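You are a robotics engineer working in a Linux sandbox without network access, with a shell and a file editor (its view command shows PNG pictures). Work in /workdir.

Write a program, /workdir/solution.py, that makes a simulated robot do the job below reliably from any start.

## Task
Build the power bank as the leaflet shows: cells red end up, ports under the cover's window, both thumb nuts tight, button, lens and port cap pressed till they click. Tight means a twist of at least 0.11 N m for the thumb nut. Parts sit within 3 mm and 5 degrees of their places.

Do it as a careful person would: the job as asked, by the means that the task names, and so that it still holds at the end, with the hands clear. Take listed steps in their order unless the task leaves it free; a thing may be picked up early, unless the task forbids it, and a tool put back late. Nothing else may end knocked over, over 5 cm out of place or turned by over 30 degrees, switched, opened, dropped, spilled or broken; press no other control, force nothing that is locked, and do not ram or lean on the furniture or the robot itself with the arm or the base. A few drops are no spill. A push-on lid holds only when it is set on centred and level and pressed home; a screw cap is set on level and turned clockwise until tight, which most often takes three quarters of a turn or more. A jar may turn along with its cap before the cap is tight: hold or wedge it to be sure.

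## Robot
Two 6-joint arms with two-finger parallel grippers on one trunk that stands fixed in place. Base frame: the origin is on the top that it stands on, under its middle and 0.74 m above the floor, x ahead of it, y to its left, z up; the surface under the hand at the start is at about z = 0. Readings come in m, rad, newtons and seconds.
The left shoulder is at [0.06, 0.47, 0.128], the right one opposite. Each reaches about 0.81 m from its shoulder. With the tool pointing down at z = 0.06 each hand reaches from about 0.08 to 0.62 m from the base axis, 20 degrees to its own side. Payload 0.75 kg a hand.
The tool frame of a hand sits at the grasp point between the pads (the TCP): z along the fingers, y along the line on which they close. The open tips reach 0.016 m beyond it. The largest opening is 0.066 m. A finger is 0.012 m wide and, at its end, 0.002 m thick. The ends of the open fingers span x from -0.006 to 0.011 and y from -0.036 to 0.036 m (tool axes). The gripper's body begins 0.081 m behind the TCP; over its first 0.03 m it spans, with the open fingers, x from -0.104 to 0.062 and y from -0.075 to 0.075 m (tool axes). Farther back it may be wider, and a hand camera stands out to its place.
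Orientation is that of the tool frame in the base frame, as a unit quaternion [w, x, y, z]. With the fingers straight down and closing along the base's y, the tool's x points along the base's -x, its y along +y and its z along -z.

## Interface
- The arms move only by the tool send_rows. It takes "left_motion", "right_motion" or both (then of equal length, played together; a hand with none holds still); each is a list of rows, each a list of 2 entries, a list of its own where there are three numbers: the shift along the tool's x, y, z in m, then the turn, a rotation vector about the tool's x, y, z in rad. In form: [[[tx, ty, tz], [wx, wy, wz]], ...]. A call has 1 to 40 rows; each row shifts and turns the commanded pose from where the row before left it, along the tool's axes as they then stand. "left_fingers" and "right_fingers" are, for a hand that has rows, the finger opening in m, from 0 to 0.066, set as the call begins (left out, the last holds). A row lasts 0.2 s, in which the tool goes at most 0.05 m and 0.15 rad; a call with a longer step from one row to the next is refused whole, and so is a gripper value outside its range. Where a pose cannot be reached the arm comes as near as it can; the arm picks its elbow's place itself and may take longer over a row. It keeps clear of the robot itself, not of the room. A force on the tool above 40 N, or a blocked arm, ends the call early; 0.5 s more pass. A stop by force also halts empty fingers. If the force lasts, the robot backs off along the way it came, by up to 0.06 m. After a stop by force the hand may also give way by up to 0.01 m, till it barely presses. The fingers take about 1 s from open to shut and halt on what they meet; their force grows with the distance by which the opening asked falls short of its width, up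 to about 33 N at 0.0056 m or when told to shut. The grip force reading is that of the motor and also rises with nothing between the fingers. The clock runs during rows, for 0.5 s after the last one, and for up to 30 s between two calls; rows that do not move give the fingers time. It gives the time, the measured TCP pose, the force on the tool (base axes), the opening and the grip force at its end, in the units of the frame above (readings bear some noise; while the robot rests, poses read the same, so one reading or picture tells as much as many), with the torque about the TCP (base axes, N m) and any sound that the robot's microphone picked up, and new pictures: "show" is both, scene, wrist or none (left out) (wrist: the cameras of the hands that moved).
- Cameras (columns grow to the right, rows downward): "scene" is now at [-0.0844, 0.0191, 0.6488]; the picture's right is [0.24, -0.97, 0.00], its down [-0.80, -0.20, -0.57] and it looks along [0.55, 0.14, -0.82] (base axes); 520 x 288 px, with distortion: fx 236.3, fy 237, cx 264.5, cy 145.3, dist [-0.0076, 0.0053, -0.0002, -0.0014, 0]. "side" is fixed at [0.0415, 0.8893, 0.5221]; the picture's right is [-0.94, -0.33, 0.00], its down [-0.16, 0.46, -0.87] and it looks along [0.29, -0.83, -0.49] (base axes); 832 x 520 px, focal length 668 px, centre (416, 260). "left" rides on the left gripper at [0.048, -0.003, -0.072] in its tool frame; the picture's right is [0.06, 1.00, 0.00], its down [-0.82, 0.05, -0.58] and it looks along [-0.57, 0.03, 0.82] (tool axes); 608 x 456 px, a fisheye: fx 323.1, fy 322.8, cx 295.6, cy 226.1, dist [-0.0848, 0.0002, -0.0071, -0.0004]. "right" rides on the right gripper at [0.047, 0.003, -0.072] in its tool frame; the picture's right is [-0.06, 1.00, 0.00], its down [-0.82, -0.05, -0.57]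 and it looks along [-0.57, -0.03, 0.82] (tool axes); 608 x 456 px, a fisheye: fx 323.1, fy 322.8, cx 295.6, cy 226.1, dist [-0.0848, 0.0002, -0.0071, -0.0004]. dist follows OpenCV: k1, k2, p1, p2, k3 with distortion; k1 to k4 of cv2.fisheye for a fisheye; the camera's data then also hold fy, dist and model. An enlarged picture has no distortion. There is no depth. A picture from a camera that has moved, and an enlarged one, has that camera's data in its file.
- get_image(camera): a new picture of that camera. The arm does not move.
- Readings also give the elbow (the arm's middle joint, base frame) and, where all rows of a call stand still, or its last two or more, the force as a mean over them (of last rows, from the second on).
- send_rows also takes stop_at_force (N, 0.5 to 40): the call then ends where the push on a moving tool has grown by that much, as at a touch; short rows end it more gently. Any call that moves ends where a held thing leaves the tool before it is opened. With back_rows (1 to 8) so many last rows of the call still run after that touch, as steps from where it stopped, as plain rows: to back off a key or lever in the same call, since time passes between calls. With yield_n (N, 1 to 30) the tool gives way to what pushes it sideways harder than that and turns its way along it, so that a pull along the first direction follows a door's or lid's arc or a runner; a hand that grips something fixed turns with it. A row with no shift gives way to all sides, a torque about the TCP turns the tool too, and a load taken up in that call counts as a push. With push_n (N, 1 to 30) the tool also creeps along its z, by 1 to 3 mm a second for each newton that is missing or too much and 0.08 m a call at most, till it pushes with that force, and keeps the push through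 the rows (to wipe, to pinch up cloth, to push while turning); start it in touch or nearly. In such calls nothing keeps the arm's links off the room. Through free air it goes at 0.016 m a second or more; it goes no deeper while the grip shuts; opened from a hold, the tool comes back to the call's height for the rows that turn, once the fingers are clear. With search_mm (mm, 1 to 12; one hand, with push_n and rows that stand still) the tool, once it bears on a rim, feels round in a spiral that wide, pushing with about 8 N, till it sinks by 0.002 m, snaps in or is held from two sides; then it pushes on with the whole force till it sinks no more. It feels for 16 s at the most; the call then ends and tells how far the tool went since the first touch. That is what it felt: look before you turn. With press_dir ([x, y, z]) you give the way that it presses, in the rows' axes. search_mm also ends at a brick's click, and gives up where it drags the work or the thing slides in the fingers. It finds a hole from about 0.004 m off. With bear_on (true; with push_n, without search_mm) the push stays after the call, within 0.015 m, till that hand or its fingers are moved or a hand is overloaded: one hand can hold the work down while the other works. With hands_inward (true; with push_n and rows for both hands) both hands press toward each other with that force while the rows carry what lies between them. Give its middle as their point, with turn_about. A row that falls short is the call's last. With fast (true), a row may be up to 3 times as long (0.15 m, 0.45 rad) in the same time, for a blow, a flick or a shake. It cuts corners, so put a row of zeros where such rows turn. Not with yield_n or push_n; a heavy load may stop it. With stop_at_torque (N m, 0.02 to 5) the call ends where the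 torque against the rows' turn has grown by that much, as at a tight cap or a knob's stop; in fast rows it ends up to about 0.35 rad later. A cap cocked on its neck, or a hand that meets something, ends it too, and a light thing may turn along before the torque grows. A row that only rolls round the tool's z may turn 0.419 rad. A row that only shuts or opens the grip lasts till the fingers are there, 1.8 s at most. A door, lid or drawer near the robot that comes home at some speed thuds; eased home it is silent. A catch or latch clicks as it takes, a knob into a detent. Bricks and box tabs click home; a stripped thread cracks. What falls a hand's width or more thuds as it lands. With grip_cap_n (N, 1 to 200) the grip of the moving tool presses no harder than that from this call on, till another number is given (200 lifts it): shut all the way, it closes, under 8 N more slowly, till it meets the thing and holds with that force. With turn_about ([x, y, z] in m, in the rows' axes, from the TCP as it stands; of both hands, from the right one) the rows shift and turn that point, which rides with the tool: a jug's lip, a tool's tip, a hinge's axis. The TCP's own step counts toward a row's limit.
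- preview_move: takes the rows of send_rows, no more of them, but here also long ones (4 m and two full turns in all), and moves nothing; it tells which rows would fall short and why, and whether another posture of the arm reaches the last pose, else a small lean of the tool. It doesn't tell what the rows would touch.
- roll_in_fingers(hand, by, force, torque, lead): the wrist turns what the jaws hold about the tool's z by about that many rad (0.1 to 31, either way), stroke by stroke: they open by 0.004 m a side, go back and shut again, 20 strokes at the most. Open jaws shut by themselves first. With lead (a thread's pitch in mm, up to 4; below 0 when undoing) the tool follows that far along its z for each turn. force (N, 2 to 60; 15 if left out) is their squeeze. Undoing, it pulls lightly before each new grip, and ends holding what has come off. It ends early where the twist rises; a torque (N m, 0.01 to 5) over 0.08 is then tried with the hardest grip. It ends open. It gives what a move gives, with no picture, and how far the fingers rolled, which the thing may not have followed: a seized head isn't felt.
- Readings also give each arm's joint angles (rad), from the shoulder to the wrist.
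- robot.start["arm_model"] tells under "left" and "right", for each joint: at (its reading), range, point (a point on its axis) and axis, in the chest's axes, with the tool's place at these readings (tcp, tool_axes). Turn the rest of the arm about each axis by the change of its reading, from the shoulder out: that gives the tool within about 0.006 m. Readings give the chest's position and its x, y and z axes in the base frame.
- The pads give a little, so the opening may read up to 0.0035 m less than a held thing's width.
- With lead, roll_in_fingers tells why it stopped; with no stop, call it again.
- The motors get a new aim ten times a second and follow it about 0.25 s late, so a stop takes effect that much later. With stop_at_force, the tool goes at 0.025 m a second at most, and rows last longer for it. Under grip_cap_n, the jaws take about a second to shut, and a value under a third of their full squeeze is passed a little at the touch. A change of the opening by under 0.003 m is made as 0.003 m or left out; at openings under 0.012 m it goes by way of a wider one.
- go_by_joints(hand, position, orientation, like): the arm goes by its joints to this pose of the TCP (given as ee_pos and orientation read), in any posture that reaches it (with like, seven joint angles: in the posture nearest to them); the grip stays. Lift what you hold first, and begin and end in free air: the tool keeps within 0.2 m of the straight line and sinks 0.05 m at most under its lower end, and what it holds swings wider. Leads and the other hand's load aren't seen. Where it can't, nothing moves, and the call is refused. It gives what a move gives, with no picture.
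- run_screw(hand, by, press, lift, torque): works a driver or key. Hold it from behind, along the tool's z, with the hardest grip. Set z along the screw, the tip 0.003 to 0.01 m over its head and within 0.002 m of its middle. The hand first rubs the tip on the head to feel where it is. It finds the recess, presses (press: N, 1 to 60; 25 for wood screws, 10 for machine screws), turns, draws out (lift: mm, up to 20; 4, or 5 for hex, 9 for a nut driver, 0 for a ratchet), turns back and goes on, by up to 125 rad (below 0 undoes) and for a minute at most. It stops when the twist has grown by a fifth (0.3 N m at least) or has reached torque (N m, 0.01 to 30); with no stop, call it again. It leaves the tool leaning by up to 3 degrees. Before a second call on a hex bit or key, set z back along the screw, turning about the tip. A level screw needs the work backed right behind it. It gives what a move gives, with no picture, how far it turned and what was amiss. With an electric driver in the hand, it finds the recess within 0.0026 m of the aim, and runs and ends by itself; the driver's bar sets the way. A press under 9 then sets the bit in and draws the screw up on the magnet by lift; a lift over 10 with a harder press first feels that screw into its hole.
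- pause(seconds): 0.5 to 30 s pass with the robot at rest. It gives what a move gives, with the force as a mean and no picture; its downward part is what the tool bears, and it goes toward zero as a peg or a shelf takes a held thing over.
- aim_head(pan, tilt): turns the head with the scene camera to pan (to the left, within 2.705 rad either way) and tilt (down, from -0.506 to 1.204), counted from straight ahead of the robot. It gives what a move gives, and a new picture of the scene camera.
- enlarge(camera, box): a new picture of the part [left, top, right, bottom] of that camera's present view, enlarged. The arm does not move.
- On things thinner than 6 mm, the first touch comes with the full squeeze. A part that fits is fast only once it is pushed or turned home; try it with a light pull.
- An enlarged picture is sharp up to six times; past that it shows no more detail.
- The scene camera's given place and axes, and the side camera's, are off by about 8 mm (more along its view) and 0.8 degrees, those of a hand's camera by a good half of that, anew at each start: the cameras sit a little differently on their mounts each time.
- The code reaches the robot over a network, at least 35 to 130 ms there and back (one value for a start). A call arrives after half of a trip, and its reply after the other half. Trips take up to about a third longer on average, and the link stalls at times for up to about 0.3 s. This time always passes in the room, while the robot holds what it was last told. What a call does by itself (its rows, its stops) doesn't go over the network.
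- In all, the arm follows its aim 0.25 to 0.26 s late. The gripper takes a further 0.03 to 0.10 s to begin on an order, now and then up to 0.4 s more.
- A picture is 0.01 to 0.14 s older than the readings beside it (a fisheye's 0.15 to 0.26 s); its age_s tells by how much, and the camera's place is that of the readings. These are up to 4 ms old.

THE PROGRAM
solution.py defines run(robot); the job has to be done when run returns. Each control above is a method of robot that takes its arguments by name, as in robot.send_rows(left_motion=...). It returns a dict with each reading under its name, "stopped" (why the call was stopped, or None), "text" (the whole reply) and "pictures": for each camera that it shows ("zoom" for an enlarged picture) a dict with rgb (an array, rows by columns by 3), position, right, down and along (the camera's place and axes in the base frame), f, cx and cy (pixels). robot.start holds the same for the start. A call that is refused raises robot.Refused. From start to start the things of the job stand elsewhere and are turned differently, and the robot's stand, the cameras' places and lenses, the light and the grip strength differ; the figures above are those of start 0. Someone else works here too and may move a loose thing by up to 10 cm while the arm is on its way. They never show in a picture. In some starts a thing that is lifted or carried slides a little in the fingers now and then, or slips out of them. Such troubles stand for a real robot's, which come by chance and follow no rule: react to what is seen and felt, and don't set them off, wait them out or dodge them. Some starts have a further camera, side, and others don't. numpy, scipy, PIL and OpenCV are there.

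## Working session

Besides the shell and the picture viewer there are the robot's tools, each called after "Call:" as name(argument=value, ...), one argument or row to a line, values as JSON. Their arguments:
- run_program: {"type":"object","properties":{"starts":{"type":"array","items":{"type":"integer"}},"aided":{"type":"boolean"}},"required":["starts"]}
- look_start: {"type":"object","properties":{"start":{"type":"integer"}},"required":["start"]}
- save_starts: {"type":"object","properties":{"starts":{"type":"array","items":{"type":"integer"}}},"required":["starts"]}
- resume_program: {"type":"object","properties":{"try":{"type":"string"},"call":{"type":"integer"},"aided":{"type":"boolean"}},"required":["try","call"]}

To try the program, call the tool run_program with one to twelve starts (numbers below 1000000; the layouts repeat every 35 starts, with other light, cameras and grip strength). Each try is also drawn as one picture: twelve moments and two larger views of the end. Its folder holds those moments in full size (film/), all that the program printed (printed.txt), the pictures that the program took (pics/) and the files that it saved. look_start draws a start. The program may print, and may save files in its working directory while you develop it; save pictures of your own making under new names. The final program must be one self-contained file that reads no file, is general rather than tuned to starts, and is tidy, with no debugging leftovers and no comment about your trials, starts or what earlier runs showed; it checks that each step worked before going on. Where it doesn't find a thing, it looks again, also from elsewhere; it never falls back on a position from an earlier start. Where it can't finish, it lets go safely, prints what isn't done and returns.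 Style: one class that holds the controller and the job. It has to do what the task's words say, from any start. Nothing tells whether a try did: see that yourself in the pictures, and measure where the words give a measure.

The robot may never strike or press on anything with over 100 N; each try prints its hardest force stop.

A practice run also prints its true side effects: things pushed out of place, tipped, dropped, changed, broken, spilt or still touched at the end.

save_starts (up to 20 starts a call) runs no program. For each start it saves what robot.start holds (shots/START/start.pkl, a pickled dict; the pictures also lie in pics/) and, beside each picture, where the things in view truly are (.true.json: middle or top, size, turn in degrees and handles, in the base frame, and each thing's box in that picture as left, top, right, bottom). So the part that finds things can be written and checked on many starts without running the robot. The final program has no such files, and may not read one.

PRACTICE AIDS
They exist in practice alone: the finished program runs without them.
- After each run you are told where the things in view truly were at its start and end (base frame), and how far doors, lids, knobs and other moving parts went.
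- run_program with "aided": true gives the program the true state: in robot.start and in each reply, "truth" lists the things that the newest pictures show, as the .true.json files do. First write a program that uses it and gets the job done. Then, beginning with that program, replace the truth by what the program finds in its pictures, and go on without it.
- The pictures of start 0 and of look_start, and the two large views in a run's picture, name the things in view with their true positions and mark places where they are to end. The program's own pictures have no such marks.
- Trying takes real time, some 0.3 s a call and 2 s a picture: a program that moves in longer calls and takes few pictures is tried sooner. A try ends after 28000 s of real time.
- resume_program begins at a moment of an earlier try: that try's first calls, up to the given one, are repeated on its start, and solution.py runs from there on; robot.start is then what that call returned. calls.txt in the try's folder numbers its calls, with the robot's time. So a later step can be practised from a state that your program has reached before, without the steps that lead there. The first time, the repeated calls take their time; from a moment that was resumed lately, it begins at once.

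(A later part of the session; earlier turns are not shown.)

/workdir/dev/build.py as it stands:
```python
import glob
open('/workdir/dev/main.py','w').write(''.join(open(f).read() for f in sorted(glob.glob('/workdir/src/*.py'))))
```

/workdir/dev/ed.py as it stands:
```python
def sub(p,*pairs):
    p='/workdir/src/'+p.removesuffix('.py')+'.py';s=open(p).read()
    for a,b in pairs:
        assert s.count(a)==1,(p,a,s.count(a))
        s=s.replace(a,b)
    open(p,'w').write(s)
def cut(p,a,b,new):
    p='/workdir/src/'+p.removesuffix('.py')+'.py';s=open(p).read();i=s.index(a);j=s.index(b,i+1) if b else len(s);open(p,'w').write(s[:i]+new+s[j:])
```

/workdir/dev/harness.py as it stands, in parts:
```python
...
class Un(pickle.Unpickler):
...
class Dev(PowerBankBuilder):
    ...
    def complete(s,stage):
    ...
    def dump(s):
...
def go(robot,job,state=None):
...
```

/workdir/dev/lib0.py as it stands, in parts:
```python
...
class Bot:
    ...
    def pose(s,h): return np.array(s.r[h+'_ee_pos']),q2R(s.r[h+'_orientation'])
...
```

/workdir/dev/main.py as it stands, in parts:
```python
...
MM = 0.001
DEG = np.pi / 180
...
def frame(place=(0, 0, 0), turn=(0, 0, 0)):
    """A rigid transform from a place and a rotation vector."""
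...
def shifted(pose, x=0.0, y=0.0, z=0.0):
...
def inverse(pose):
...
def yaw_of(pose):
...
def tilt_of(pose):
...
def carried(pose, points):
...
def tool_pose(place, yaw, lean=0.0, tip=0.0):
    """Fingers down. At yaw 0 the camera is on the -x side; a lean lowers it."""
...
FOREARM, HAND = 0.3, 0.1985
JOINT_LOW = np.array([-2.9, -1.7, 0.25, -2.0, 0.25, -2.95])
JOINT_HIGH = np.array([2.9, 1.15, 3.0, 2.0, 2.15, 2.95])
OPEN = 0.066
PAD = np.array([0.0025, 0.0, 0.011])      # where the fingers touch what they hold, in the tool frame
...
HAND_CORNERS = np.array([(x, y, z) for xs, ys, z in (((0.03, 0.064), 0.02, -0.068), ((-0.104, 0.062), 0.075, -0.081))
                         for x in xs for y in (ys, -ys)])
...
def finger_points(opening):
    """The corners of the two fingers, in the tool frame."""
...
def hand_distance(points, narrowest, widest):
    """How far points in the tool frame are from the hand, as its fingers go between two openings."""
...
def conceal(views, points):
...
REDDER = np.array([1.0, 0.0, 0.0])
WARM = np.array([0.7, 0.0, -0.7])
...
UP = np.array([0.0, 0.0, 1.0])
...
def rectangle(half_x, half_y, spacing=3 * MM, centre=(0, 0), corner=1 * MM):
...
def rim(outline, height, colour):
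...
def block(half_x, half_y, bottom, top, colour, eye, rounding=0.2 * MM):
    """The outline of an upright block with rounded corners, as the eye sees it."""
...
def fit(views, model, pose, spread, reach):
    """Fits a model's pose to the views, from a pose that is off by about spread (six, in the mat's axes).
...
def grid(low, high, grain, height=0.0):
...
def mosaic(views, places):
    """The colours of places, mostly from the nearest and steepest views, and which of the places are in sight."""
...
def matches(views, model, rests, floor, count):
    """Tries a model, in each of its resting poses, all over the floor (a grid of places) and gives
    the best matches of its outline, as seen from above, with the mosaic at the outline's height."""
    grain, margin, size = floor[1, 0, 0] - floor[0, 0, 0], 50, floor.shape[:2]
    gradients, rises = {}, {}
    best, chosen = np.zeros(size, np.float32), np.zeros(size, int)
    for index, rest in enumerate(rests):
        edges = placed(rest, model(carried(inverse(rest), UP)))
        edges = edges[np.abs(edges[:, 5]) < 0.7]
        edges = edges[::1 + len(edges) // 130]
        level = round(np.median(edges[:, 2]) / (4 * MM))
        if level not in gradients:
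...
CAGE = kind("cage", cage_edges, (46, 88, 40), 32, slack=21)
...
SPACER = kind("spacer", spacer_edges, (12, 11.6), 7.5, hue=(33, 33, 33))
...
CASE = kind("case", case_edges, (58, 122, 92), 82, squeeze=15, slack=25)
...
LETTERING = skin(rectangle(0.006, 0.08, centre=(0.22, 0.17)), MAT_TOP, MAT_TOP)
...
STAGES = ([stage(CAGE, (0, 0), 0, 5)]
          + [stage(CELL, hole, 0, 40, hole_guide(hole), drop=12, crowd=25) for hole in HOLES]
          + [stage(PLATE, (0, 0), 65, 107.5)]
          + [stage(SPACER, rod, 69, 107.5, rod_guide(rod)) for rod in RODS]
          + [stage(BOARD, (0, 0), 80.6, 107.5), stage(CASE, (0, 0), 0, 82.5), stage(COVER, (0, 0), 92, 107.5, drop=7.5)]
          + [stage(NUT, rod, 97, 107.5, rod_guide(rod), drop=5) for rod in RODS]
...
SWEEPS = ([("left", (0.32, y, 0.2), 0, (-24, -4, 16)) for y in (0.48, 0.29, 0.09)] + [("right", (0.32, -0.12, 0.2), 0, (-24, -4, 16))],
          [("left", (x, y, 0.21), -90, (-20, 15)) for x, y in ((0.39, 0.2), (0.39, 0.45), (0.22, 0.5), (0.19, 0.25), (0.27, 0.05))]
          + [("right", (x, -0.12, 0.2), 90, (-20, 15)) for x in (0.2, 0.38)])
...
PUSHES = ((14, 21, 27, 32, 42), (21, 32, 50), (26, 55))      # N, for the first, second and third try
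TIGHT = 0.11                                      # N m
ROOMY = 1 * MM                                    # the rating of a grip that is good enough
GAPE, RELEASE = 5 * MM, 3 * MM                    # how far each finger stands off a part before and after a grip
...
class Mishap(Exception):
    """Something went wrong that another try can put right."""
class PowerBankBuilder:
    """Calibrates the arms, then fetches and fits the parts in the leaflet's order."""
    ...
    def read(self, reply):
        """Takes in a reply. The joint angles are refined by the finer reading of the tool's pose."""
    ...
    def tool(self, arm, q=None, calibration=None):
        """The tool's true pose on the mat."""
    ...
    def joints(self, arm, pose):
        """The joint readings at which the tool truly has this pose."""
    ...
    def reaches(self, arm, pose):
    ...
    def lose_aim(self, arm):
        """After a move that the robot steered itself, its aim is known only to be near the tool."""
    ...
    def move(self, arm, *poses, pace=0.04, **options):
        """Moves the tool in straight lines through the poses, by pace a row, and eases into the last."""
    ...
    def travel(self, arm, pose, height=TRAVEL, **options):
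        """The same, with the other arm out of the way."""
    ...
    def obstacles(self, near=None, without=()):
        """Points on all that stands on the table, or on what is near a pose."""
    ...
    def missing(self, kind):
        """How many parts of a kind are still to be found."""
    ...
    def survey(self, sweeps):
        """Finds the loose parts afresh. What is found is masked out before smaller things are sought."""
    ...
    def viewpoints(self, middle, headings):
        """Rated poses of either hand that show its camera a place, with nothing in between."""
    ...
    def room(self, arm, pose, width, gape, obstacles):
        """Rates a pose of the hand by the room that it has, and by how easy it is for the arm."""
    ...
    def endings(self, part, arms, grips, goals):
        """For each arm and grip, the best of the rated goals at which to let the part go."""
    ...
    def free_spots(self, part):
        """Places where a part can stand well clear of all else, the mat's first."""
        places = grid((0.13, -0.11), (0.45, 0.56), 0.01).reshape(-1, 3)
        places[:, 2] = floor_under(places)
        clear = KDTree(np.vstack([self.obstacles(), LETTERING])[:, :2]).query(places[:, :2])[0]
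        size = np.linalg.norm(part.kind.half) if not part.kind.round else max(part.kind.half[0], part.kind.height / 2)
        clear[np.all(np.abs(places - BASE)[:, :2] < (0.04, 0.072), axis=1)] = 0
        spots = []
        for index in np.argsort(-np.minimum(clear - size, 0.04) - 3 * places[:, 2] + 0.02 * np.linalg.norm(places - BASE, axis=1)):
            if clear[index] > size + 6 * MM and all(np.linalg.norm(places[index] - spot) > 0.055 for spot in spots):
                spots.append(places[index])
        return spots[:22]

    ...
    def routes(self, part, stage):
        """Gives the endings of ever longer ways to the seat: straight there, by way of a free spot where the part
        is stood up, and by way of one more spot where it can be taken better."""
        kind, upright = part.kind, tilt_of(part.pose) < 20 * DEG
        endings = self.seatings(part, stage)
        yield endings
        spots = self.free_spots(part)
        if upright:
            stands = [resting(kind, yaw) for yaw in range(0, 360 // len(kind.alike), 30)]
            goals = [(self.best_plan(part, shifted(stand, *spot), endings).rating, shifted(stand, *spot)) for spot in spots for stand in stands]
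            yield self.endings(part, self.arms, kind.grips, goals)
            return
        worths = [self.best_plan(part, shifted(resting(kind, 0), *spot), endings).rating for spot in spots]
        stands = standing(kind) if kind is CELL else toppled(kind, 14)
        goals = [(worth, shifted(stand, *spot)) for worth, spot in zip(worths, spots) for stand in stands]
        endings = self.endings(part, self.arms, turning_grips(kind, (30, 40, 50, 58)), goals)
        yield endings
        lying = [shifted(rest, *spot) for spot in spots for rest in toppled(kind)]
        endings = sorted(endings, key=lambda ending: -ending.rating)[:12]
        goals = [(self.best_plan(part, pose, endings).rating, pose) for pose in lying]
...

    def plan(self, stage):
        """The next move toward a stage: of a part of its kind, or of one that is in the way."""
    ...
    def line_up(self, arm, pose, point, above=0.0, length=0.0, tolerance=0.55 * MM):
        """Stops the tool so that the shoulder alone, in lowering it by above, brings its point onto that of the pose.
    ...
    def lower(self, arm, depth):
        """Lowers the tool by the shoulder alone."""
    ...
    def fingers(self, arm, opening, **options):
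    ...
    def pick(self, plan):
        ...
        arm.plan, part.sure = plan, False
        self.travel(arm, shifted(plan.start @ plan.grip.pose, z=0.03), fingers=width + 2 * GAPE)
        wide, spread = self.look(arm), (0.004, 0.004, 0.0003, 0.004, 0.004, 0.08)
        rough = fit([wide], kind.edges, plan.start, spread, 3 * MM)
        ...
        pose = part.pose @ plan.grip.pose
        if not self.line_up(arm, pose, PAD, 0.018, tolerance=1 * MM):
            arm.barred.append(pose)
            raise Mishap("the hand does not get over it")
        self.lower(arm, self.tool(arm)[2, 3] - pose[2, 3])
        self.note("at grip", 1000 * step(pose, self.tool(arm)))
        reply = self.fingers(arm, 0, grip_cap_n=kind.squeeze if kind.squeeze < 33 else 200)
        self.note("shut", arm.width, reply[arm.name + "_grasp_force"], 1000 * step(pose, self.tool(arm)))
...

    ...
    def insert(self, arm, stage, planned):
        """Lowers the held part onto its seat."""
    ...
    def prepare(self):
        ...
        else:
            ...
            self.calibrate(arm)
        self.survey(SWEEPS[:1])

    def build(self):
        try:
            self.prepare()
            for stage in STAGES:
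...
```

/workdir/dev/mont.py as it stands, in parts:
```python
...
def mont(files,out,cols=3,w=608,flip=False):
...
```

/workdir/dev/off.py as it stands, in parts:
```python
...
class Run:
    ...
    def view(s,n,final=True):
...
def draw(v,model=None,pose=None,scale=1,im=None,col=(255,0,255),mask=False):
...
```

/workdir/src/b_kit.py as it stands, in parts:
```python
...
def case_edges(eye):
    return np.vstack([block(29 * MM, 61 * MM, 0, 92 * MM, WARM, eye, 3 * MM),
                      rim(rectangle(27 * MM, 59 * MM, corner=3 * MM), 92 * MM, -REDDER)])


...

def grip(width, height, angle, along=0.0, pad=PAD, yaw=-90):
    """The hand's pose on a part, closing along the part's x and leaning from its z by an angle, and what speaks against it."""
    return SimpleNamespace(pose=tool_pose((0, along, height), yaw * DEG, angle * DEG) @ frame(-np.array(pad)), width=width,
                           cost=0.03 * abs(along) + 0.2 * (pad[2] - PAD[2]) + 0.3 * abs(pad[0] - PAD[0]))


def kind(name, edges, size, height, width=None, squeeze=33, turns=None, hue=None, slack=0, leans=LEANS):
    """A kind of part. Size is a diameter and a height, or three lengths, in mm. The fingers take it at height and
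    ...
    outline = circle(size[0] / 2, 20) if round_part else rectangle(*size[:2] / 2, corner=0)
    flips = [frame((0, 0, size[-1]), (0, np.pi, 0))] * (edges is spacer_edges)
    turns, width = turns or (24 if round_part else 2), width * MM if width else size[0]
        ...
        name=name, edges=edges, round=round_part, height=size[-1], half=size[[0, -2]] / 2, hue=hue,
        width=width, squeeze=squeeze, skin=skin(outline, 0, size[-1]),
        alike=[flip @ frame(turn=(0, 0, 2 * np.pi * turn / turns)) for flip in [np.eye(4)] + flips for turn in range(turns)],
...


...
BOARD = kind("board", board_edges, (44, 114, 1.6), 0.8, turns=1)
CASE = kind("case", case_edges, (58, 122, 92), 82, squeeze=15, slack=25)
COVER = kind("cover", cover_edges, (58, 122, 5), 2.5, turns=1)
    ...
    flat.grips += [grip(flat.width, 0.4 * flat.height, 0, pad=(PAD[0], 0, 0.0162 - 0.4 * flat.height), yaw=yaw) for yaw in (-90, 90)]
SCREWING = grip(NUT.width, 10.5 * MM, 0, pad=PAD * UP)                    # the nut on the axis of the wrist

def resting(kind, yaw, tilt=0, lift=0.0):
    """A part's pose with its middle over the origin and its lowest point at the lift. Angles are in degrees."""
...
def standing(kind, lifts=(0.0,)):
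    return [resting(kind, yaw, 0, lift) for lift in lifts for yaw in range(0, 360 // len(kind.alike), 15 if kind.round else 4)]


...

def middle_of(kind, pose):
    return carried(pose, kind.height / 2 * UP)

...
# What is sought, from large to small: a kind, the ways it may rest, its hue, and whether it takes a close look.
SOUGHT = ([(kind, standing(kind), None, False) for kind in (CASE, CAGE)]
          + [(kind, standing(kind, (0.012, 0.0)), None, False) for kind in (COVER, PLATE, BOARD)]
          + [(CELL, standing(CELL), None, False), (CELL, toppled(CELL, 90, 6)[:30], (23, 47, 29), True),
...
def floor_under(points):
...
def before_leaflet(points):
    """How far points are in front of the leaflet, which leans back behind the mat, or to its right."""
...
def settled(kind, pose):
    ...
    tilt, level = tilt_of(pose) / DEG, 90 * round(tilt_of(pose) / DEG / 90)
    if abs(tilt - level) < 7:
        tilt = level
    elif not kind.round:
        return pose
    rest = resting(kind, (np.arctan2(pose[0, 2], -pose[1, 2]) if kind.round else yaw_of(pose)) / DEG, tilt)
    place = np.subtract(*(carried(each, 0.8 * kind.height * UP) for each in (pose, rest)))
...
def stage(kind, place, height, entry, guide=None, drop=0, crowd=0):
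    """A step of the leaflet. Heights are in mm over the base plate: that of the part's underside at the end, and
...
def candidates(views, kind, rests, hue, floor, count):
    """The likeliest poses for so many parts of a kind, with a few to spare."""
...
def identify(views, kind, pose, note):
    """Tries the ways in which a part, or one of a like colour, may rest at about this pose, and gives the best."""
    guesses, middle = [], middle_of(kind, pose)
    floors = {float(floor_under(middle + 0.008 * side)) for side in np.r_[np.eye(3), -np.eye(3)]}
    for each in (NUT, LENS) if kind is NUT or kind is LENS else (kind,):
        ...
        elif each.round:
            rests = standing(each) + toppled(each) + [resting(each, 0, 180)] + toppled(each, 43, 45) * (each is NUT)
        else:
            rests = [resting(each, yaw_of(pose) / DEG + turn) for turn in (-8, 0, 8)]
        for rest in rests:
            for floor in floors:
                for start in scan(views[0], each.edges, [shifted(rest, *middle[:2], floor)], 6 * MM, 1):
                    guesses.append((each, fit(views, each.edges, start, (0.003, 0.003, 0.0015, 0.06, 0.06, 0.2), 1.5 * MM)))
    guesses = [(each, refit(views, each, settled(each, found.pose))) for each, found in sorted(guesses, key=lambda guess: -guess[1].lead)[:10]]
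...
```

View /workdir/tmp/a.jpg

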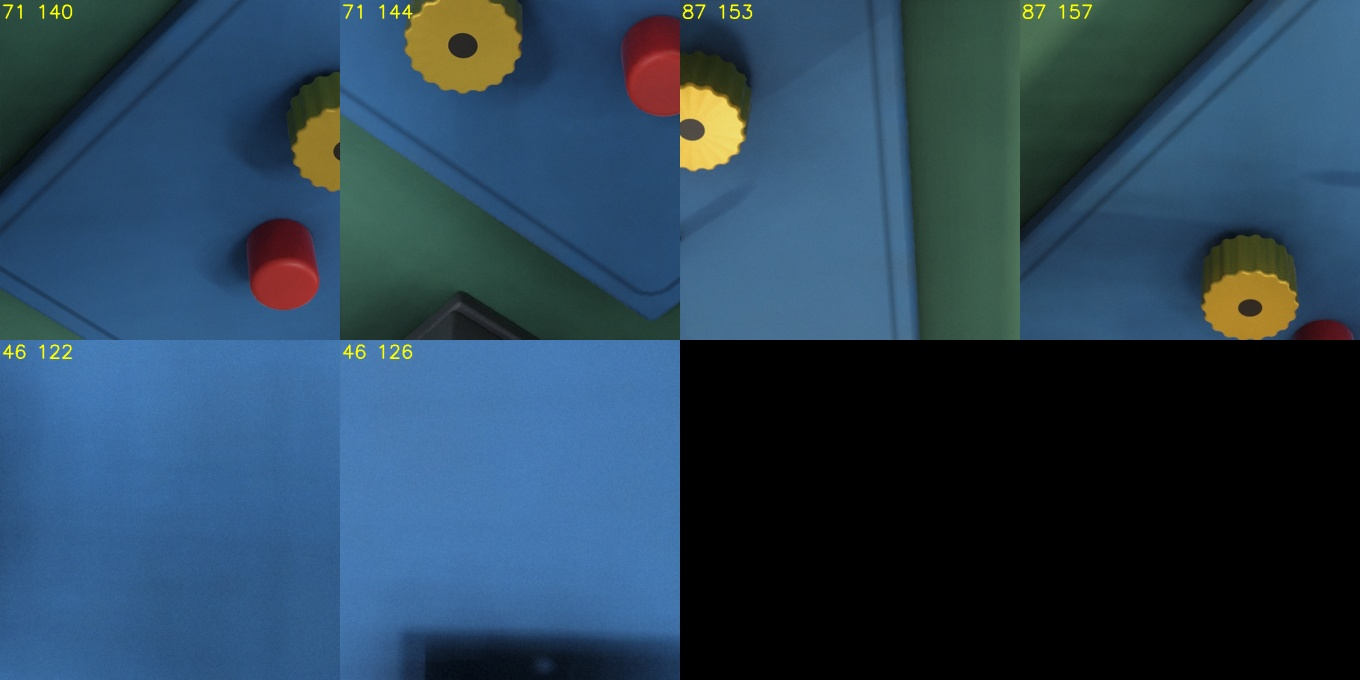

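```bash
cd /workdir/dev; grep -n "alike" ../src/*.py | cut -c1-170; python3 - <<'E'
from ed import *
sub('b_kit',('''    return np.vstack([block(29 * MM, 61 * MM, 0, 92 * MM, WARM, eye, 3 * MM),
                      rim(rectangle(27 * MM, 59 * MM, corner=3 * MM), 92 * MM, -REDDER)])
''','''    mouths = [rim(rectangle(27 * MM, 59 * MM, corner=3 * MM), end, -REDDER) for end in (0, 92 * MM) if (eye[2] - end) * (end - MM) > 0]
    return np.vstack([block(29 * MM, 61 * MM, 0, 92 * MM, WARM, eye, 3 * MM), *mouths])
'''),
('''def grip(width, height, angle, along=0.0, pad=PAD, yaw=-90):
    """The hand's pose on a part, closing along the part's x and leaning from its z by an angle, and what speaks against it."""
    return SimpleNamespace(pose=tool_pose((0, along, height), yaw * DEG, angle * DEG) @ frame(-np.array(pad)), width=width,
''','''def grip(width, height, angle, along=0.0, pad=PAD, yaw=-90, across=0.0):
    """The hand's pose on a part, closing along the part's x and leaning from its z by an angle, and what speaks against it."""
    return SimpleNamespace(pose=tool_pose((across, along, height), yaw * DEG, angle * DEG) @ frame(-np.array(pad)), width=width,
'''),
("* (edges is spacer_edges)","* (edges in (spacer_edges, case_edges))"),
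("        width=width, squeeze=squeeze, skin","        width=width, squeeze=squeeze, turns=turns, skin"),
('''SCREWING = grip(''','''WALL_GRIPS = [grip(2 * MM, 83 * MM, way * angle, wall * MM, yaw=0, across=way * 12 * MM)      # in the mouth of a fallen case
              for angle in (30, 38) for way in (1, -1) for wall in (60, -60)]
SCREWING = grip('''),
("range(0, 360 // len(kind.alike), 15 if","range(0, 360 // kind.turns, 15 if"),
('''def middle_of(''','''def on_its_side(kind):
    """The poses of a box that has fallen on its broad side."""
    return [frame(kind.half[0] * UP, (0, 0, yaw * DEG)) @ frame(turn=(0, np.pi / 2, 0)) @ frame(-kind.height / 2 * UP) for yaw in range(0, 180, 4)]


def middle_of('''),
('''SOUGHT = ([(kind, standing(kind), None, False) for kind in (CASE, CAGE)]
''','''SOUGHT = ([(CASE, standing(CASE), None, False), (CASE, on_its_side(CASE), None, False), (CAGE, standing(CAGE), None, False)]
'''),
('''    if abs(tilt - level) < 7:
        tilt = level
    elif not kind.round:
        return pose
''','''    if tilt > 2.5 and not kind.round:
        return pose
    if abs(tilt - level) < 7:
        tilt = level
'''),
("+ [resting(each, 0, 180)] + toppled","+ [resting(each, 0, 180)] * (each is not SPACER) + toppled"))
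sub('e_plan',("range(0, 360 // len(kind.alike), 30)","range(0, 360 // kind.turns, 30)"),
("        if upright:\n","        if upright or not kind.round:\n"),
("yield self.endings(part, self.arms, kind.grips, goals)","yield self.endings(part, self.arms, WALL_GRIPS if kind is CASE and not upright else kind.grips, goals)"),
("np.vstack([self.obstacles(), LETTERING])","np.vstack([self.obstacles(without=[part]), LETTERING])"))
sub('f_hand',('''        self.survey(SWEEPS[:1])

''','''        self.survey(SWEEPS[:1])
        if any(self.missing(stage.kind) for stage in STAGES):
            self.survey(SWEEPS)

'''))
E
python3 build.py; cat > t56.py <<'E'
from off import *
r=Run('046_start63');n,d=Un(open(r.d+'/ck_13.pkl','rb')).load();b=PowerBankBuilder.__new__(PowerBankBuilder);b.__dict__.update(d);b.note=print
vs=[r.view(l['n'],False) for l in r.looks if l['box'] is None and 646<l['n']<684];print(len(vs))
floor = grid((0.08, -0.28), (0.53, 0.61), 1.5 * MM);floor[..., 2] = floor_under(floor)
for rests in standing(CASE),on_its_side(CASE):
  for p in candidates(vs,CASE,rests,None,floor,1):
    for reach in 2.5,5:
        f=fit(vs,CASE.edges,p,(0.003, 0.003, 0.004, 0.02, 0.02, 0.05),reach*MM);print(1000*middle_of(CASE,p),1000*middle_of(CASE,f.pose),tilt_of(f.pose)/DEG,f.share,f.count)
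    if f.share>.4: best=f.pose
mont([draw(v,CASE.edges,best) for v in vs[:6]],'/workdir/tmp/a.jpg',3,460)
pickle.dump(best,open('/workdir/tmp/case.pkl','wb'))
E
python3 t56.py
```

```text
../src/b_kit.py:134:        alike=[flip @ frame(turn=(0, 0, 2 * np.pi * turn / turns)) for flip in [np.eye(4)] + flips for turn in range(turns)],
../src/b_kit.py:165:    return [resting(kind, yaw, 0, lift) for lift in lifts for yaw in range(0, 360 // len(kind.alike), 15 if kind.round else 4)]
../src/e_plan.py:20:        level = [each for each in pose @ kind.alike if abs(each[2, 0]) < 0.12 or not kind.round]
../src/e_plan.py:81:            stands = [resting(kind, yaw) for yaw in range(0, 360 // len(kind.alike), 30)]
12
[312.5 170.   54. ] [310.64 170.32  52.59] 3.6339524996750545 0.2813273897969292 2019
[312.5 170.   54. ] [310.48 169.76  58.7 ] 3.4480574043238432 0.286231884057971 1932
[257. 170.  54.] [257.58 171.88  45.49] 1.0538803159359658 0.19873015873015873 1575
[257. 170.  54.] [257.5  171.84  45.03] 1.099269318311022 0.20291693088142043 1577
[257. 161.  54.] [257.48 164.21  45.25] 1.896128766896146 0.18968809675366008 1571
[257. 161.  54.] [254.98 164.78  44.12] 4.51370915480826 0.17707662588538314 1553Traceback (most recent call last):
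  File "/workdir/dev/t56.py", line 6, in <module>
    for p in candidates(vs,CASE,rests,None,floor,1):
             ~~~~~~~~~~^^^^^^^^^^^^^^^^^^^^^^^^^^^^
  File "/workdir/dev/main.py", line 748, in candidates
    for score, pose in matches(views, kind.edges, rests, floor, 30 if hue else count + 2)]
                       ~~~~~~~^^^^^^^^^^^^^^^^^^^^^^^^^^^^^^^^^^^^^^^^^^^^^^^^^^^^^^^^^^^
  File "/workdir/dev/main.py", line 444, in matches
    score += rises[key][i:i + size[0], j:j + size[1]]
ValueError: operands could not be broadcast together with shapes (300,594) (300,0) (300,594) 
```

```bash
cd /workdir/dev; python3 - <<'E'
from ed import *
sub('a_geom',("floor[0, 0, 0], 50, floor","floor[0, 0, 0], 55, floor"))
E
python3 build.py; python3 t56.py
```

```text
12
[312.5 170.   54. ] [310.64 170.32  52.59] 3.6339524996750545 0.2813273897969292 2019
[312.5 170.   54. ] [310.48 169.76  58.7 ] 3.4480574043238432 0.286231884057971 1932
[257. 170.  54.] [257.58 171.88  45.49] 1.0538803159359658 0.19873015873015873 1575
[257. 170.  54.] [257.5  171.84  45.03] 1.099269318311022 0.20291693088142043 1577
[257. 161.  54.] [257.48 164.21  45.25] 1.896128766896146 0.18968809675366008 1571
[257. 161.  54.] [254.98 164.78  44.12] 4.51370915480826 0.17707662588538314 1553
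[468.5 411.5  37. ] [466.91 410.21  40.26] 90.81647185256138 0.11679884643114635 1387
[468.5 411.5  37. ] [466.15 410.32  40.27] 89.95963006268933 0.11560693641618497 1384
[485.  423.5  29. ] [495.51 422.52  26.58] 91.30525686585551 0.21748251748251748 1430
[485.  423.5  29. ] [495.56 421.77  26.54] 90.38806251054795 0.18162692847124826 1426
[464.  393.5  37. ] [458.65 391.85  45.59] 89.72510775712814 0.050835148874364564 1377
[464.  393.5  37. ] [456.74 399.46  47.16] 87.2283783219071 0.06937269372693727 1355Traceback (most recent call last):
  File "/workdir/dev/t56.py", line 10, in <module>
    mont([draw(v,CASE.edges,best) for v in vs[:6]],'/workdir/tmp/a.jpg',3,460)
                            ^^^^
NameError: name 'best' is not defined. Did you mean: 'rests'?
```

```bash
cd /workdir/dev; cat > t57.py <<'E'
from off import *
r=Run('046_start63')
vs=[r.view(l['n'],False) for l in r.looks if l['box'] is None and 646<l['n']<684]
p=frame((.5,.407,.035),(0,0,-10*DEG))@frame(turn=(0,np.pi/2+.1,0))@frame(-.046*UP)
for reach in 8,4,2:
    f=fit(vs,CASE.edges,p,(0.01, 0.01, 0.01, 0.1, 0.1, 0.1),reach*MM);p=f.pose;print(1000*middle_of(CASE,f.pose),tilt_of(f.pose)/DEG,f.pose[:3,:3],f.share,f.count)
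floor = grid((0.38, .28), (0.6, 0.55), .5 * MM,.06)
im=mosaic(vs,floor)[0][::-1,::-1,::-1].astype(np.uint8).copy()
mont([draw(v,CASE.edges,p) for v in vs[:5]]+[cv2.resize(im,(608,456))],'/workdir/tmp/a.jpg',3,460)
pickle.dump(p,open('/workdir/tmp/case.pkl','wb'))
E
python3 t57.py
```

```text
[499.42 406.53  35.94] 96.30015532802733 [[-0.11  0.17  0.98]
 [ 0.01  0.98 -0.17]
 [-0.99 -0.01 -0.11]] 0.6288888888888889 1350
[499.42 406.53  35.94] 96.30057536606479 [[-0.11  0.17  0.98]
 [ 0.01  0.98 -0.17]
 [-0.99 -0.01 -0.11]] 0.6281481481481481 1350
[499.41 406.53  35.94] 96.29858088221522 [[-0.11  0.17  0.98]
 [ 0.01  0.98 -0.17]
 [-0.99 -0.01 -0.11]] 0.6288888888888889 1350
```

View /workdir/tmp/a.jpg

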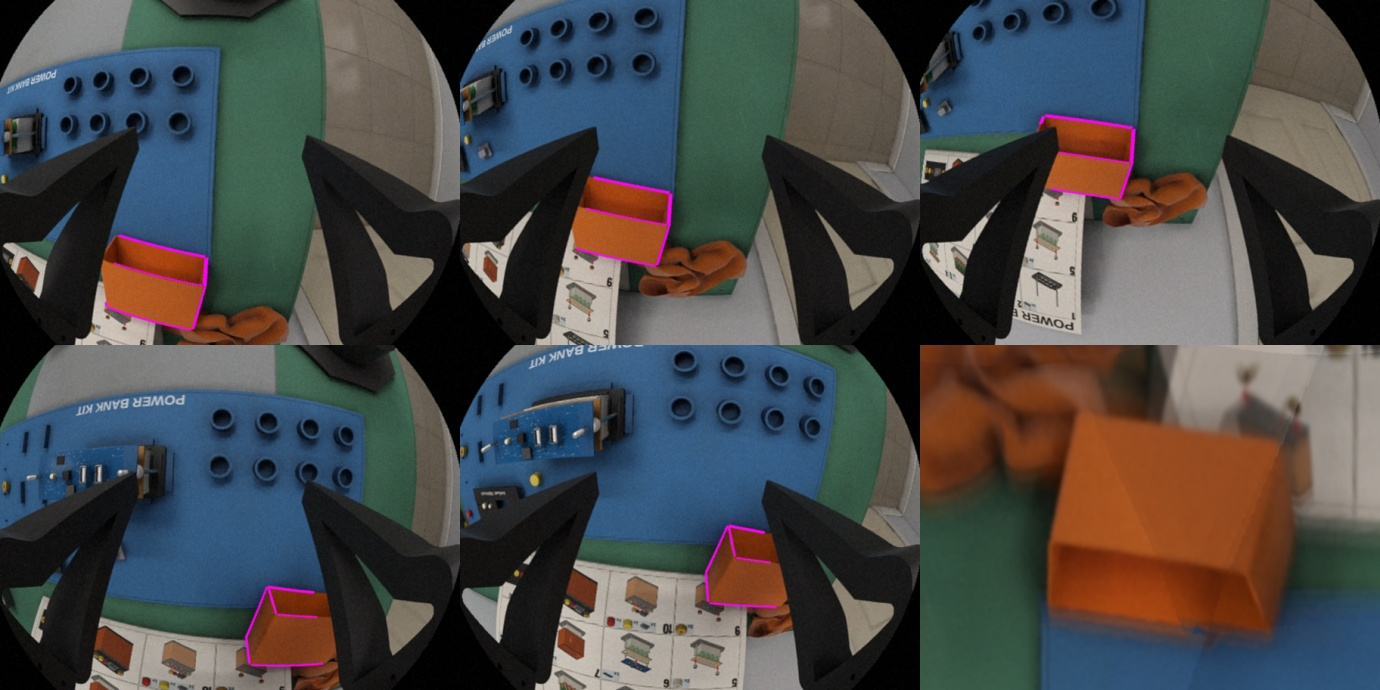

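```bash
cd /workdir/dev; python3 - <<'E'
from ed import *
sub('b_kit',("(CASE, on_its_side(CASE), None, False)","(CASE, on_its_side(CASE), None, True)"),
("    guesses, middle = [], middle_of(kind, pose)\n","    guesses, middle, doubt = [], middle_of(kind, pose), 0.04 if kind is CASE else 0.006\n"),
('''            rests = [resting(each, yaw_of(pose) / DEG + turn) for turn in (-8, 0, 8)]
''','''            rests = [resting(each, yaw_of(pose) / DEG + turn) for turn in (-8, 0, 8)] + on_its_side(each) * (each is CASE)
'''),
("floor)], 6 * MM, 1):","floor)], doubt, 1):"),
("(0.003, 0.003, 0.0015, 0.06, 0.06, 0.2), 1.5 * MM)))","(0.003, 0.003, 0.0015, 0.06, 0.06, 0.2), doubt / 4)))"),
("for yaw in range(0, 180, 4)]","for yaw in range(0, 180, 9)]"))
E
python3 build.py; cat > t56.py <<'E'
from off import *
r=Run('046_start63');n,d=Un(open(r.d+'/ck_13.pkl','rb')).load();b=PowerBankBuilder.__new__(PowerBankBuilder);b.__dict__.update(d);b.note=print
vs=[r.view(l['n'],False) for l in r.looks if l['box'] is None and 646<l['n']<684];print(len(vs))
floor = grid((0.08, -0.28), (0.53, 0.61), 1.5 * MM);floor[..., 2] = floor_under(floor)
for part in b.fitted: conceal(vs, carried(part.pose, part.kind.skin))
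b.parts=[p for p in b.parts if p.kind is not CASE]
for p in candidates(vs,CASE,on_its_side(CASE),None,floor,1):
    t=time.time();part=identify(vs[1:3],CASE,p,print);print(time.time()-t)
    print([(o.arm.name,round(o.heading,1),round(1000*o.rating,1),(1000*o.pose[:3,3]).round()) for o in b.viewpoints(middle_of(CASE,p),np.arange(8)*np.pi/4)])
    if part: break
b.parts.append(part);t=time.time()
pl=b.plan(STAGES[13]);print(pl.arm.name,pl.rating*1000,pl.start,pl.end,pl.start@pl.grip.pose,pl.end@pl.grip.pose,time.time()-t,sep='\n')
E
python3 t56.py
```

```text
12
identify case [467.  411.5  37. ] ['case t84 y-101 z35 0.75 216', 'case t84 y-101 z35 0.75 212', 'case t84 y-101 z35 0.75 212', 'case t84 y-101 z35 0.75 212', 'case t96 y79 z35 0.75 210']
1.5691606998443604
[('left', np.float64(0.0), np.float64(15.5), array([398., 406., 105.])), ('left', np.float64(0.0), np.float64(14.3), array([361., 404., 153.])), ('left', np.float64(0.8), np.float64(15.3), array([422., 359., 105.])), ('left', np.float64(0.8), np.float64(14.1), array([397., 331., 153.])), ('left', np.float64(1.6), np.float64(15.2), array([472., 343., 105.])), ('left', np.float64(1.6), np.float64(14.0), array([475., 306., 153.])), ('left', np.float64(4.7), np.float64(15.2), array([462., 480., 105.])), ('left', np.float64(4.7), np.float64(14.0), array([459., 517., 153.])), ('left', np.float64(5.5), np.float64(15.4), array([415., 457., 105.])), ('left', np.float64(5.5), np.float64(14.2), array([387., 481., 153.]))]
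  level [np.float64(-999.5)]
  level [-1000.0]Traceback (most recent call last):
  File "/workdir/dev/t56.py", line 12, in <module>
    pl=b.plan(STAGES[13]);print(pl.arm.name,pl.rating*1000,pl.start,pl.end,pl.start@pl.grip.pose,pl.end@pl.grip.pose,time.time()-t,sep='\n')
  File "/workdir/dev/main.py", line 1273, in plan
    raise Mishap("there is no room for the fingers")
main.Mishap: there is no room for the fingers
```

```bash
cd /workdir/dev; cat > t58.py <<'E'
from off import *
r=Run('046_start63');n,d=Un(open(r.d+'/ck_13.pkl','rb')).load();b=PowerBankBuilder.__new__(PowerBankBuilder);b.__dict__.update(d);b.note=print
p=[p for p in b.parts if p.kind is CASE][0];p.pose=pickle.load(open('/workdir/tmp/case.pkl','rb'))
print(np.array(b.free_spots(p))*1000)
R=list(b.routes(p,STAGES[13]));print([round(1000*e.rating,1) for e in R[-1]])
ob=b.obstacles(p.pose,[p]);a=b.left
for g in WALL_GRIPS:
  for each in p.pose@p.kind.alike:
    T=each@g.pose
    if T[2,2]<-.3:
        q=b.joints(a,T)+a.calibration[:6];w=g.width+2*GAPE;c=carried(T,np.vstack([*finger_points(w),HAND_CORNERS]))
        print(np.array((1000*b.room(a,T,g.width,GAPE,ob),*1000*T[:3,3],180-tilt_of(T)/DEG,T[2,0],b.reaches(a,T),b.reaches(a,shifted(T,z=.04)),1000*(c[:,2]-floor_under(c)).min(),1000*before_leaflet(c).min(),1000*hand_distance(carried(inverse(T),ob),g.width,w).min(),*q)))
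try:
    t=time.time();pl=b.plan(STAGES[13]);print(pl.arm.name,pl.rating*1000,pl.start,pl.end,pl.start@pl.grip.pose,pl.end@pl.grip.pose,time.time()-t,sep='\n')
except Mishap as m: print(m)
E
python3 t58.py
```

```text
[[390. 310.   8.]
 [390. 370.   8.]
 [130. 170.   0.]
 [130. 230.   0.]
 [130. 110.   0.]
 [130.  50.   0.]
 [130. 290.   0.]
 [130. -10.   0.]
 [130. -70.   0.]]
[np.float64(4.0), np.float64(4.1), np.float64(4.4), np.float64(4.4), np.float64(3.9), np.float64(3.9), np.float64(4.4), np.float64(4.4), np.float64(2.9), np.float64(3.1), np.float64(2.9), np.float64(3.2), np.float64(2.8), np.float64(3.0), np.float64(2.9), np.float64(3.2)]
[-1000.     555.65   457.31    21.24    66.3      0.92     0.       0.     -42.48  -185.19    55.06     0.04     1.41     0.2     -0.22     2.68    -0.26]
[-1000.     441.26   355.83    33.42    53.71     0.81     0.       0.     -11.5     44.21   -17.74     0.34     0.12     2.54    -2.84     0.47    -0.15]
[-1000.     534.76   339.15    22.94    66.3      0.92     0.       0.     -40.78  -166.01    37.83     0.22     1.4      0.2      0.15     2.69     0.15]
[-1000.     462.15   473.99    31.72    53.71     0.81     0.       0.     -11.07    25.03   -13.15    -0.17     0.14     2.5      2.54     0.5      0.36]
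[-1000.     532.79   339.57    27.52    66.3     -0.92     0.       0.      -4.03  -129.5     37.83     0.22     1.4      0.2      0.15     2.69    -2.99]
[-1000.     465.08   473.53    35.75    53.71    -0.81     0.       0.      10.25    25.03     9.2     -0.17     0.13     2.49     2.53     0.48    -2.76]
[-1000.     553.68   457.72    25.82    66.3     -0.92     0.       0.      -5.73  -148.69    55.06     0.04     1.4      0.2     -0.22     2.68     2.88]
[-1000.     444.18   355.38    37.45    53.71    -0.81     0.       0.      11.91    44.21    23.52     0.33     0.11     2.52    -2.83     0.44     2.98]
[-1000.     555.26   457.4     22.76    58.3      0.85     0.       0.     -24.22  -182.87    52.85     0.04     1.37     0.2     -0.17     2.58    -0.22]
[-1000.     441.98   355.73    34.82    45.71     0.72     0.       0.       7.9     43.42    -2.92     0.32     0.07     2.46    -2.63     0.22    -0.38]
[-1000.     534.36   339.24    24.46    58.3      0.85     0.       0.     -22.52  -163.69    37.32     0.22     1.36     0.2      0.12     2.59     0.12]
[-1000.     462.87   473.88    33.12    45.71     0.72     0.       0.       8.32    24.24     2.66    -0.15     0.1      2.43     2.19     0.28     0.74]
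[-1000.     531.79   339.76    28.72    58.3     -0.85     0.       0.       9.72  -123.58    37.32     0.22     1.36     0.2      0.13     2.59    -3.02]
[-1000.     466.32   473.32    36.7     45.71    -0.72     0.       0.      10.29    24.24     9.02    -0.14     0.1      2.41     2.14     0.27    -2.35]
[-1000.     552.68   457.92    27.02    58.3     -0.85     0.       0.       8.02  -142.77    52.85     0.04     1.36     0.2     -0.17     2.59     2.92]
[-1000.     445.43   355.17    38.4     45.71    -0.72     0.       0.      11.95    43.42    23.83     0.32     0.07     2.44    -2.59     0.2      2.73]
  level [np.float64(-999.5)]
  level [-1000.0]
there is no room for the fingers
```

```bash
cd /workdir/dev; python3 - <<'E'
import pickle
s=pickle.load(open('/workdir/shots/0/start.pkl','rb'))
m=s['arm_model']['left']
for k,v in m.items(): print(k,v)
E
```

```text
at [0.662, -0.05829, 0.0, 1.50988, -0.00122, 1.70013, 0.66113]
range [[-3.05433, 3.05433], [-1.81514, 1.22173], [0.0, 0.0], [0.03491, 3.10669], [-3.05433, 3.05433], [-1.8326, 2.19911], [-3.05433, 3.05433]]
point [[0.06, 0.47, -0.048], [0.06, 0.47, 0.0], [0.06, 0.47, 0.0], [0.0931, 0.4442, 0.303], [0.2497, 0.3221, 0.3268], [0.328, 0.2611, 0.3387], [0.3273, 0.2619, 0.2339]]
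axis [[0.0, 0.0, -1.0], [0.6147, 0.7887, 0.0], [0.0, 0.0, 0.0], [0.6147, 0.7887, 0.0], [-0.7831, 0.6104, -0.1189], [0.6146, 0.7888, 0.0013], [0.0072, -0.0072, 0.9999]]
slides [False, False, False, False, False, False, False]
tcp [0.3267, 0.2625, 0.1389]
tool_axes [[-1.0, 0.0, 0.0064], [0.0001, 1.0, 0.0072], [-0.0064, 0.0072, -1.0]]
```

```bash
cd /workdir/dev; python3 - <<'E'
from ed import *
sub('a_geom',("[-2.9, -1.7, 0.25, -2.0, 0.25, -2.95]","[-2.9, -1.7, 0.25, -2.8, 0.25, -2.95]"),("[2.9, 1.15, 3.0, 2.0, 2.15, 2.95]","[2.9, 1.15, 3.0, 2.8, 2.15, 2.95]"))
sub('f_hand',('''        self.travel(arm, shifted(plan.start @ plan.grip.pose, z=0.03), fingers=width + 2 * GAPE)
''','''        by_wall = kind is CASE and tilt_of(plan.start) > 45 * DEG
        back = plan.start[:3, 2] if by_wall else UP
        self.travel(arm, shifted(plan.start @ plan.grip.pose, *0.03 * back), fingers=width + 2 * GAPE)
'''),
('''        if not self.line_up(arm, pose, PAD, 0.018, tolerance=1 * MM):
            arm.barred.append(pose)
            raise Mishap("the hand does not get over it")
        self.lower(arm, self.tool(arm)[2, 3] - pose[2, 3])
''','''        if not self.line_up(arm, shifted(pose, *0.022 * by_wall * back), PAD, 0.018 * (not by_wall), tolerance=1 * MM):
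            arm.barred.append(pose)
            raise Mishap("the hand does not get over it")
        if by_wall:
            self.move(arm, pose, pace=0.005)
        else:
            self.lower(arm, self.tool(arm)[2, 3] - pose[2, 3])
'''),
("grip_cap_n=kind.squeeze if kind.squeeze < 33 else 200)","grip_cap_n=CASE_SQUEEZE if kind is CASE and not by_wall else 200)"))
sub('b_kit',("width=None, squeeze=33, turns","width=None, turns"),("width=width, squeeze=squeeze, turns","width=width, turns"),("82, squeeze=15, slack","82, slack"))
sub('c_ctl',("TIGHT = 0.11 ","CASE_SQUEEZE = 15                                 # N, across its thin walls\nTIGHT = 0.11 "))
E
python3 build.py; python3 t58.py | tail -22
```

```text
[-1000.     445.43   355.17    38.4     45.71    -0.72     0.       0.      11.95    43.42    23.83     0.32     0.07     2.44    -2.59     0.2      2.73]
  level [np.float64(-999.5)]
  level [np.float64(0.8)]
left
0.8052694562990623
[[ 0.11  0.17 -0.98  0.54]
 [-0.01  0.98  0.17  0.4 ]
 [ 0.99 -0.01  0.11  0.03]
 [ 0.    0.    0.    1.  ]]
[[1.   0.   0.   0.39]
 [0.   1.   0.   0.37]
 [0.   0.   1.   0.01]
 [0.   0.   0.   1.  ]]
[[-0.58  0.17  0.79  0.47]
 [ 0.09  0.98 -0.15  0.47]
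 [-0.81 -0.01 -0.59  0.04]
 [ 0.    0.    0.    1.  ]]
[[-0.87  0.   -0.5   0.39]
 [ 0.    1.    0.    0.43]
 [ 0.5   0.   -0.87  0.1 ]
 [ 0.    0.    0.    1.  ]]
0.6055903434753418
```

```bash
cd /workdir; cat > solution.py <<'E'
import sys; sys.path.insert(0,'/workdir/dev')
from harness import *
def job(b):
    b.robot.n=639;b.read(b.robot.start)
    for a in b.arms: b.lose_aim(a)
    for p in b.parts:
        if p.kind is CASE: p.sure=False
    b.fingers(b.left,OPEN);b.survey(SWEEPS[:1])
    b.complete(STAGES[13])
def run(robot): go(robot,job,'/workdir/runs/046_start63/ck_13.pkl')
E
sed -n 638,641p runs/046_start63/calls.txt | cut -c1-150
```

```text
638 900.1 s send_rows
639 902.3 s send_rows
640 903.3 s pause
641 903.4 s get_image
```

Call:
resume_program(
  try="046_start63",
  call=639,
)

```text
start 63: the program ran to its end; ended at 1043 s after 106 calls; force stops 0; side effects: none; picture: runs/047_start63/film.png
truly, at the start (base frame, m): cell cage middle [0.446, 0.289, 0.028], turned -151.0 degrees; cell middle [0.272, 0.519, 0.009], turned 0.0 degrees; cell middle [0.248, 0.39, 0.041], turned -90.0 degrees; cell middle [0.248, 0.34, 0.041], turned -90.0 degrees; cell middle [0.248, 0.29, 0.041], turned -90.0 degrees; cell middle [0.3, 0.44, 0.041], turned -90.0 degrees; cell middle [0.321, 0.395, 0.041], turned -140.0 degrees; cell middle [0.3, 0.34, 0.041], turned -90.0 degrees; cell middle [0.339, 0.277, 0.041], turned -34.0 degrees; contact plate middle [0.251, 0.01, 0.022], turned -90.0 degrees; spacer middle [0.254, -0.105, 0.014], turned 82.0 degrees; spacer middle [0.262, -0.132, 0.014], turned 56.0 degrees; charger board middle [0.331, 0.01, 0.026], turned -90.0 degrees; orange case middle [0.413, 0.405, 0.054], turned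 -90.0 degrees; top cover middle [0.418, 0.01, 0.026], turned -90.0 degrees; thumb nut middle [0.319, -0.079, 0.015], turned 73.0 degrees
truly, at the end (base frame, m): cell cage middle [0.308, 0.169, 0.036], turned 90.0 degrees; cell middle [0.297, 0.201, 0.048], turned 173.0 degrees; cell middle [0.297, 0.138, 0.048], turned -86.0 degrees; cell middle [0.297, 0.159, 0.048], turned -98.0 degrees; cell middle [0.319, 0.159, 0.048], turned -140.0 degrees; cell middle [0.319, 0.201, 0.048], turned -146.0 degrees; cell middle [0.297, 0.18, 0.048], turned -63.0 degrees; cell middle [0.319, 0.18, 0.048], turned -146.0 degrees; cell middle [0.319, 0.137, 0.048], turned -123.0 degrees; contact plate middle [0.308, 0.17, 0.083], turned -90.0 degrees; spacer middle [0.307, 0.221, 0.091], turned -175.0 degrees; spacer middle [0.308, 0.117, 0.091], turned 35.0 degrees; charger board middle [0.308, 0.169, 0.103], turned -90.0 degrees; orange case middle [0.308, 0.169, 0.062], turned -90.0 degrees; top cover middle [0.418, 0.01, 0.026], turned -90.0 degrees; thumb nut middle [0.319, -0.079, 0.015], turned 73.0 degrees
fitted 14 cpu 11.1 clock 1043 calls 745
```

```bash
cd /workdir; grep -v "nudge\|line " runs/047_start63/log.txt | cut -c1-230
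```

```text
688 identify case [467.  411.5  37. ] ['case t96 y80 z35 0.72 223', 'case t84 y-100 z35 0.72 223', 'case t84 y-100 z35 0.72 221', 'case t96 y80 z35 0.72 221', 'case t84 y-100 z35 0.72 221']
688 survey case 501 406 35 y-11 t96; cover 418 10 22 y0 t0; port cap 408 158 16 y15 t0; button 445 -108 14 y-86 t0; lens 384 104 14 y168 t0; thumb nut 319 -79 14 y-56 t0; thumb nut 478 -149 6 y95 t0
688   level [np.float64(-999.5)]
688   level [np.float64(0.7)]
688 PLAN left case shift 0.7 alpha 30 [545.73 398.38  30.12] [390. 370.   8.] tilts 54 30
692 measure case [-0.02  1.44  0.25  6.56  0.78  4.99] 0.65 0.64
698 at grip [-1.2   1.46  0.74 -3.06 -3.69  7.09]
699 shut 0.0014 33.0 [-1.25  0.71  1.02  0.34 -2.29  1.79]
704 held case [ 0.16  1.18 -1.5  13.8  -0.88  0.96] 0.95 from plan [-0.43  1.17  0.01 13.81 -0.84  0.94]
708 set [ 1.05  0.49  0.14  0.83  0.37 11.43] [-7.2 -0.1  4.3]
720 identify case [391.08 370.43  54.  ] ['case t0 y180 z54 0.96 475', 'case t0 y180 z54 0.96 475', 'case t0 y180 z54 0.96 475', 'case t91 y179 z36 0.29 -160', 'case t91 y179 z36 0.28 -166']
720   level [np.float64(5.1)]
720 PLAN left case fit 5.1 alpha 0 [390.81 370.24   8.  ] [307.8  169.38  15.78] tilts 0 0
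724 measure case [ 0.16  0.41  0.37  0.93 -1.41 -0.3 ] 0.96 1.0
727 at grip [ 0.77  1.32 -0.76 -1.08 -0.32 -2.8 ]
728 shut 0.0577 12.8 [ 0.63  1.33 -0.02  0.85  1.94 -2.09]
733 held case [-0.53 -0.15  0.19 -2.98  8.99 -1.58] 0.98 from plan [-0.53 -0.79  0.16 -2.96  9.   -1.51]
738 in [-0.41  0.58 -7.68 13.48  7.08 -2.13] [-2.2  2.5  0.3]
739 down [-0.72 -1.66  1.55 -7.97  4.61  0.9 ] [ 3.  -4.3  3.8] 0.0578
745 stack [ 0.02 -0.66 -0.13  0.   -0.    4.64] 0.98 48
745 inspect case [-0.04 -0.2  -0.19 -4.23  1.76 -1.83] 0.87
== 14: call 745 clock 1043 cpu 12
```

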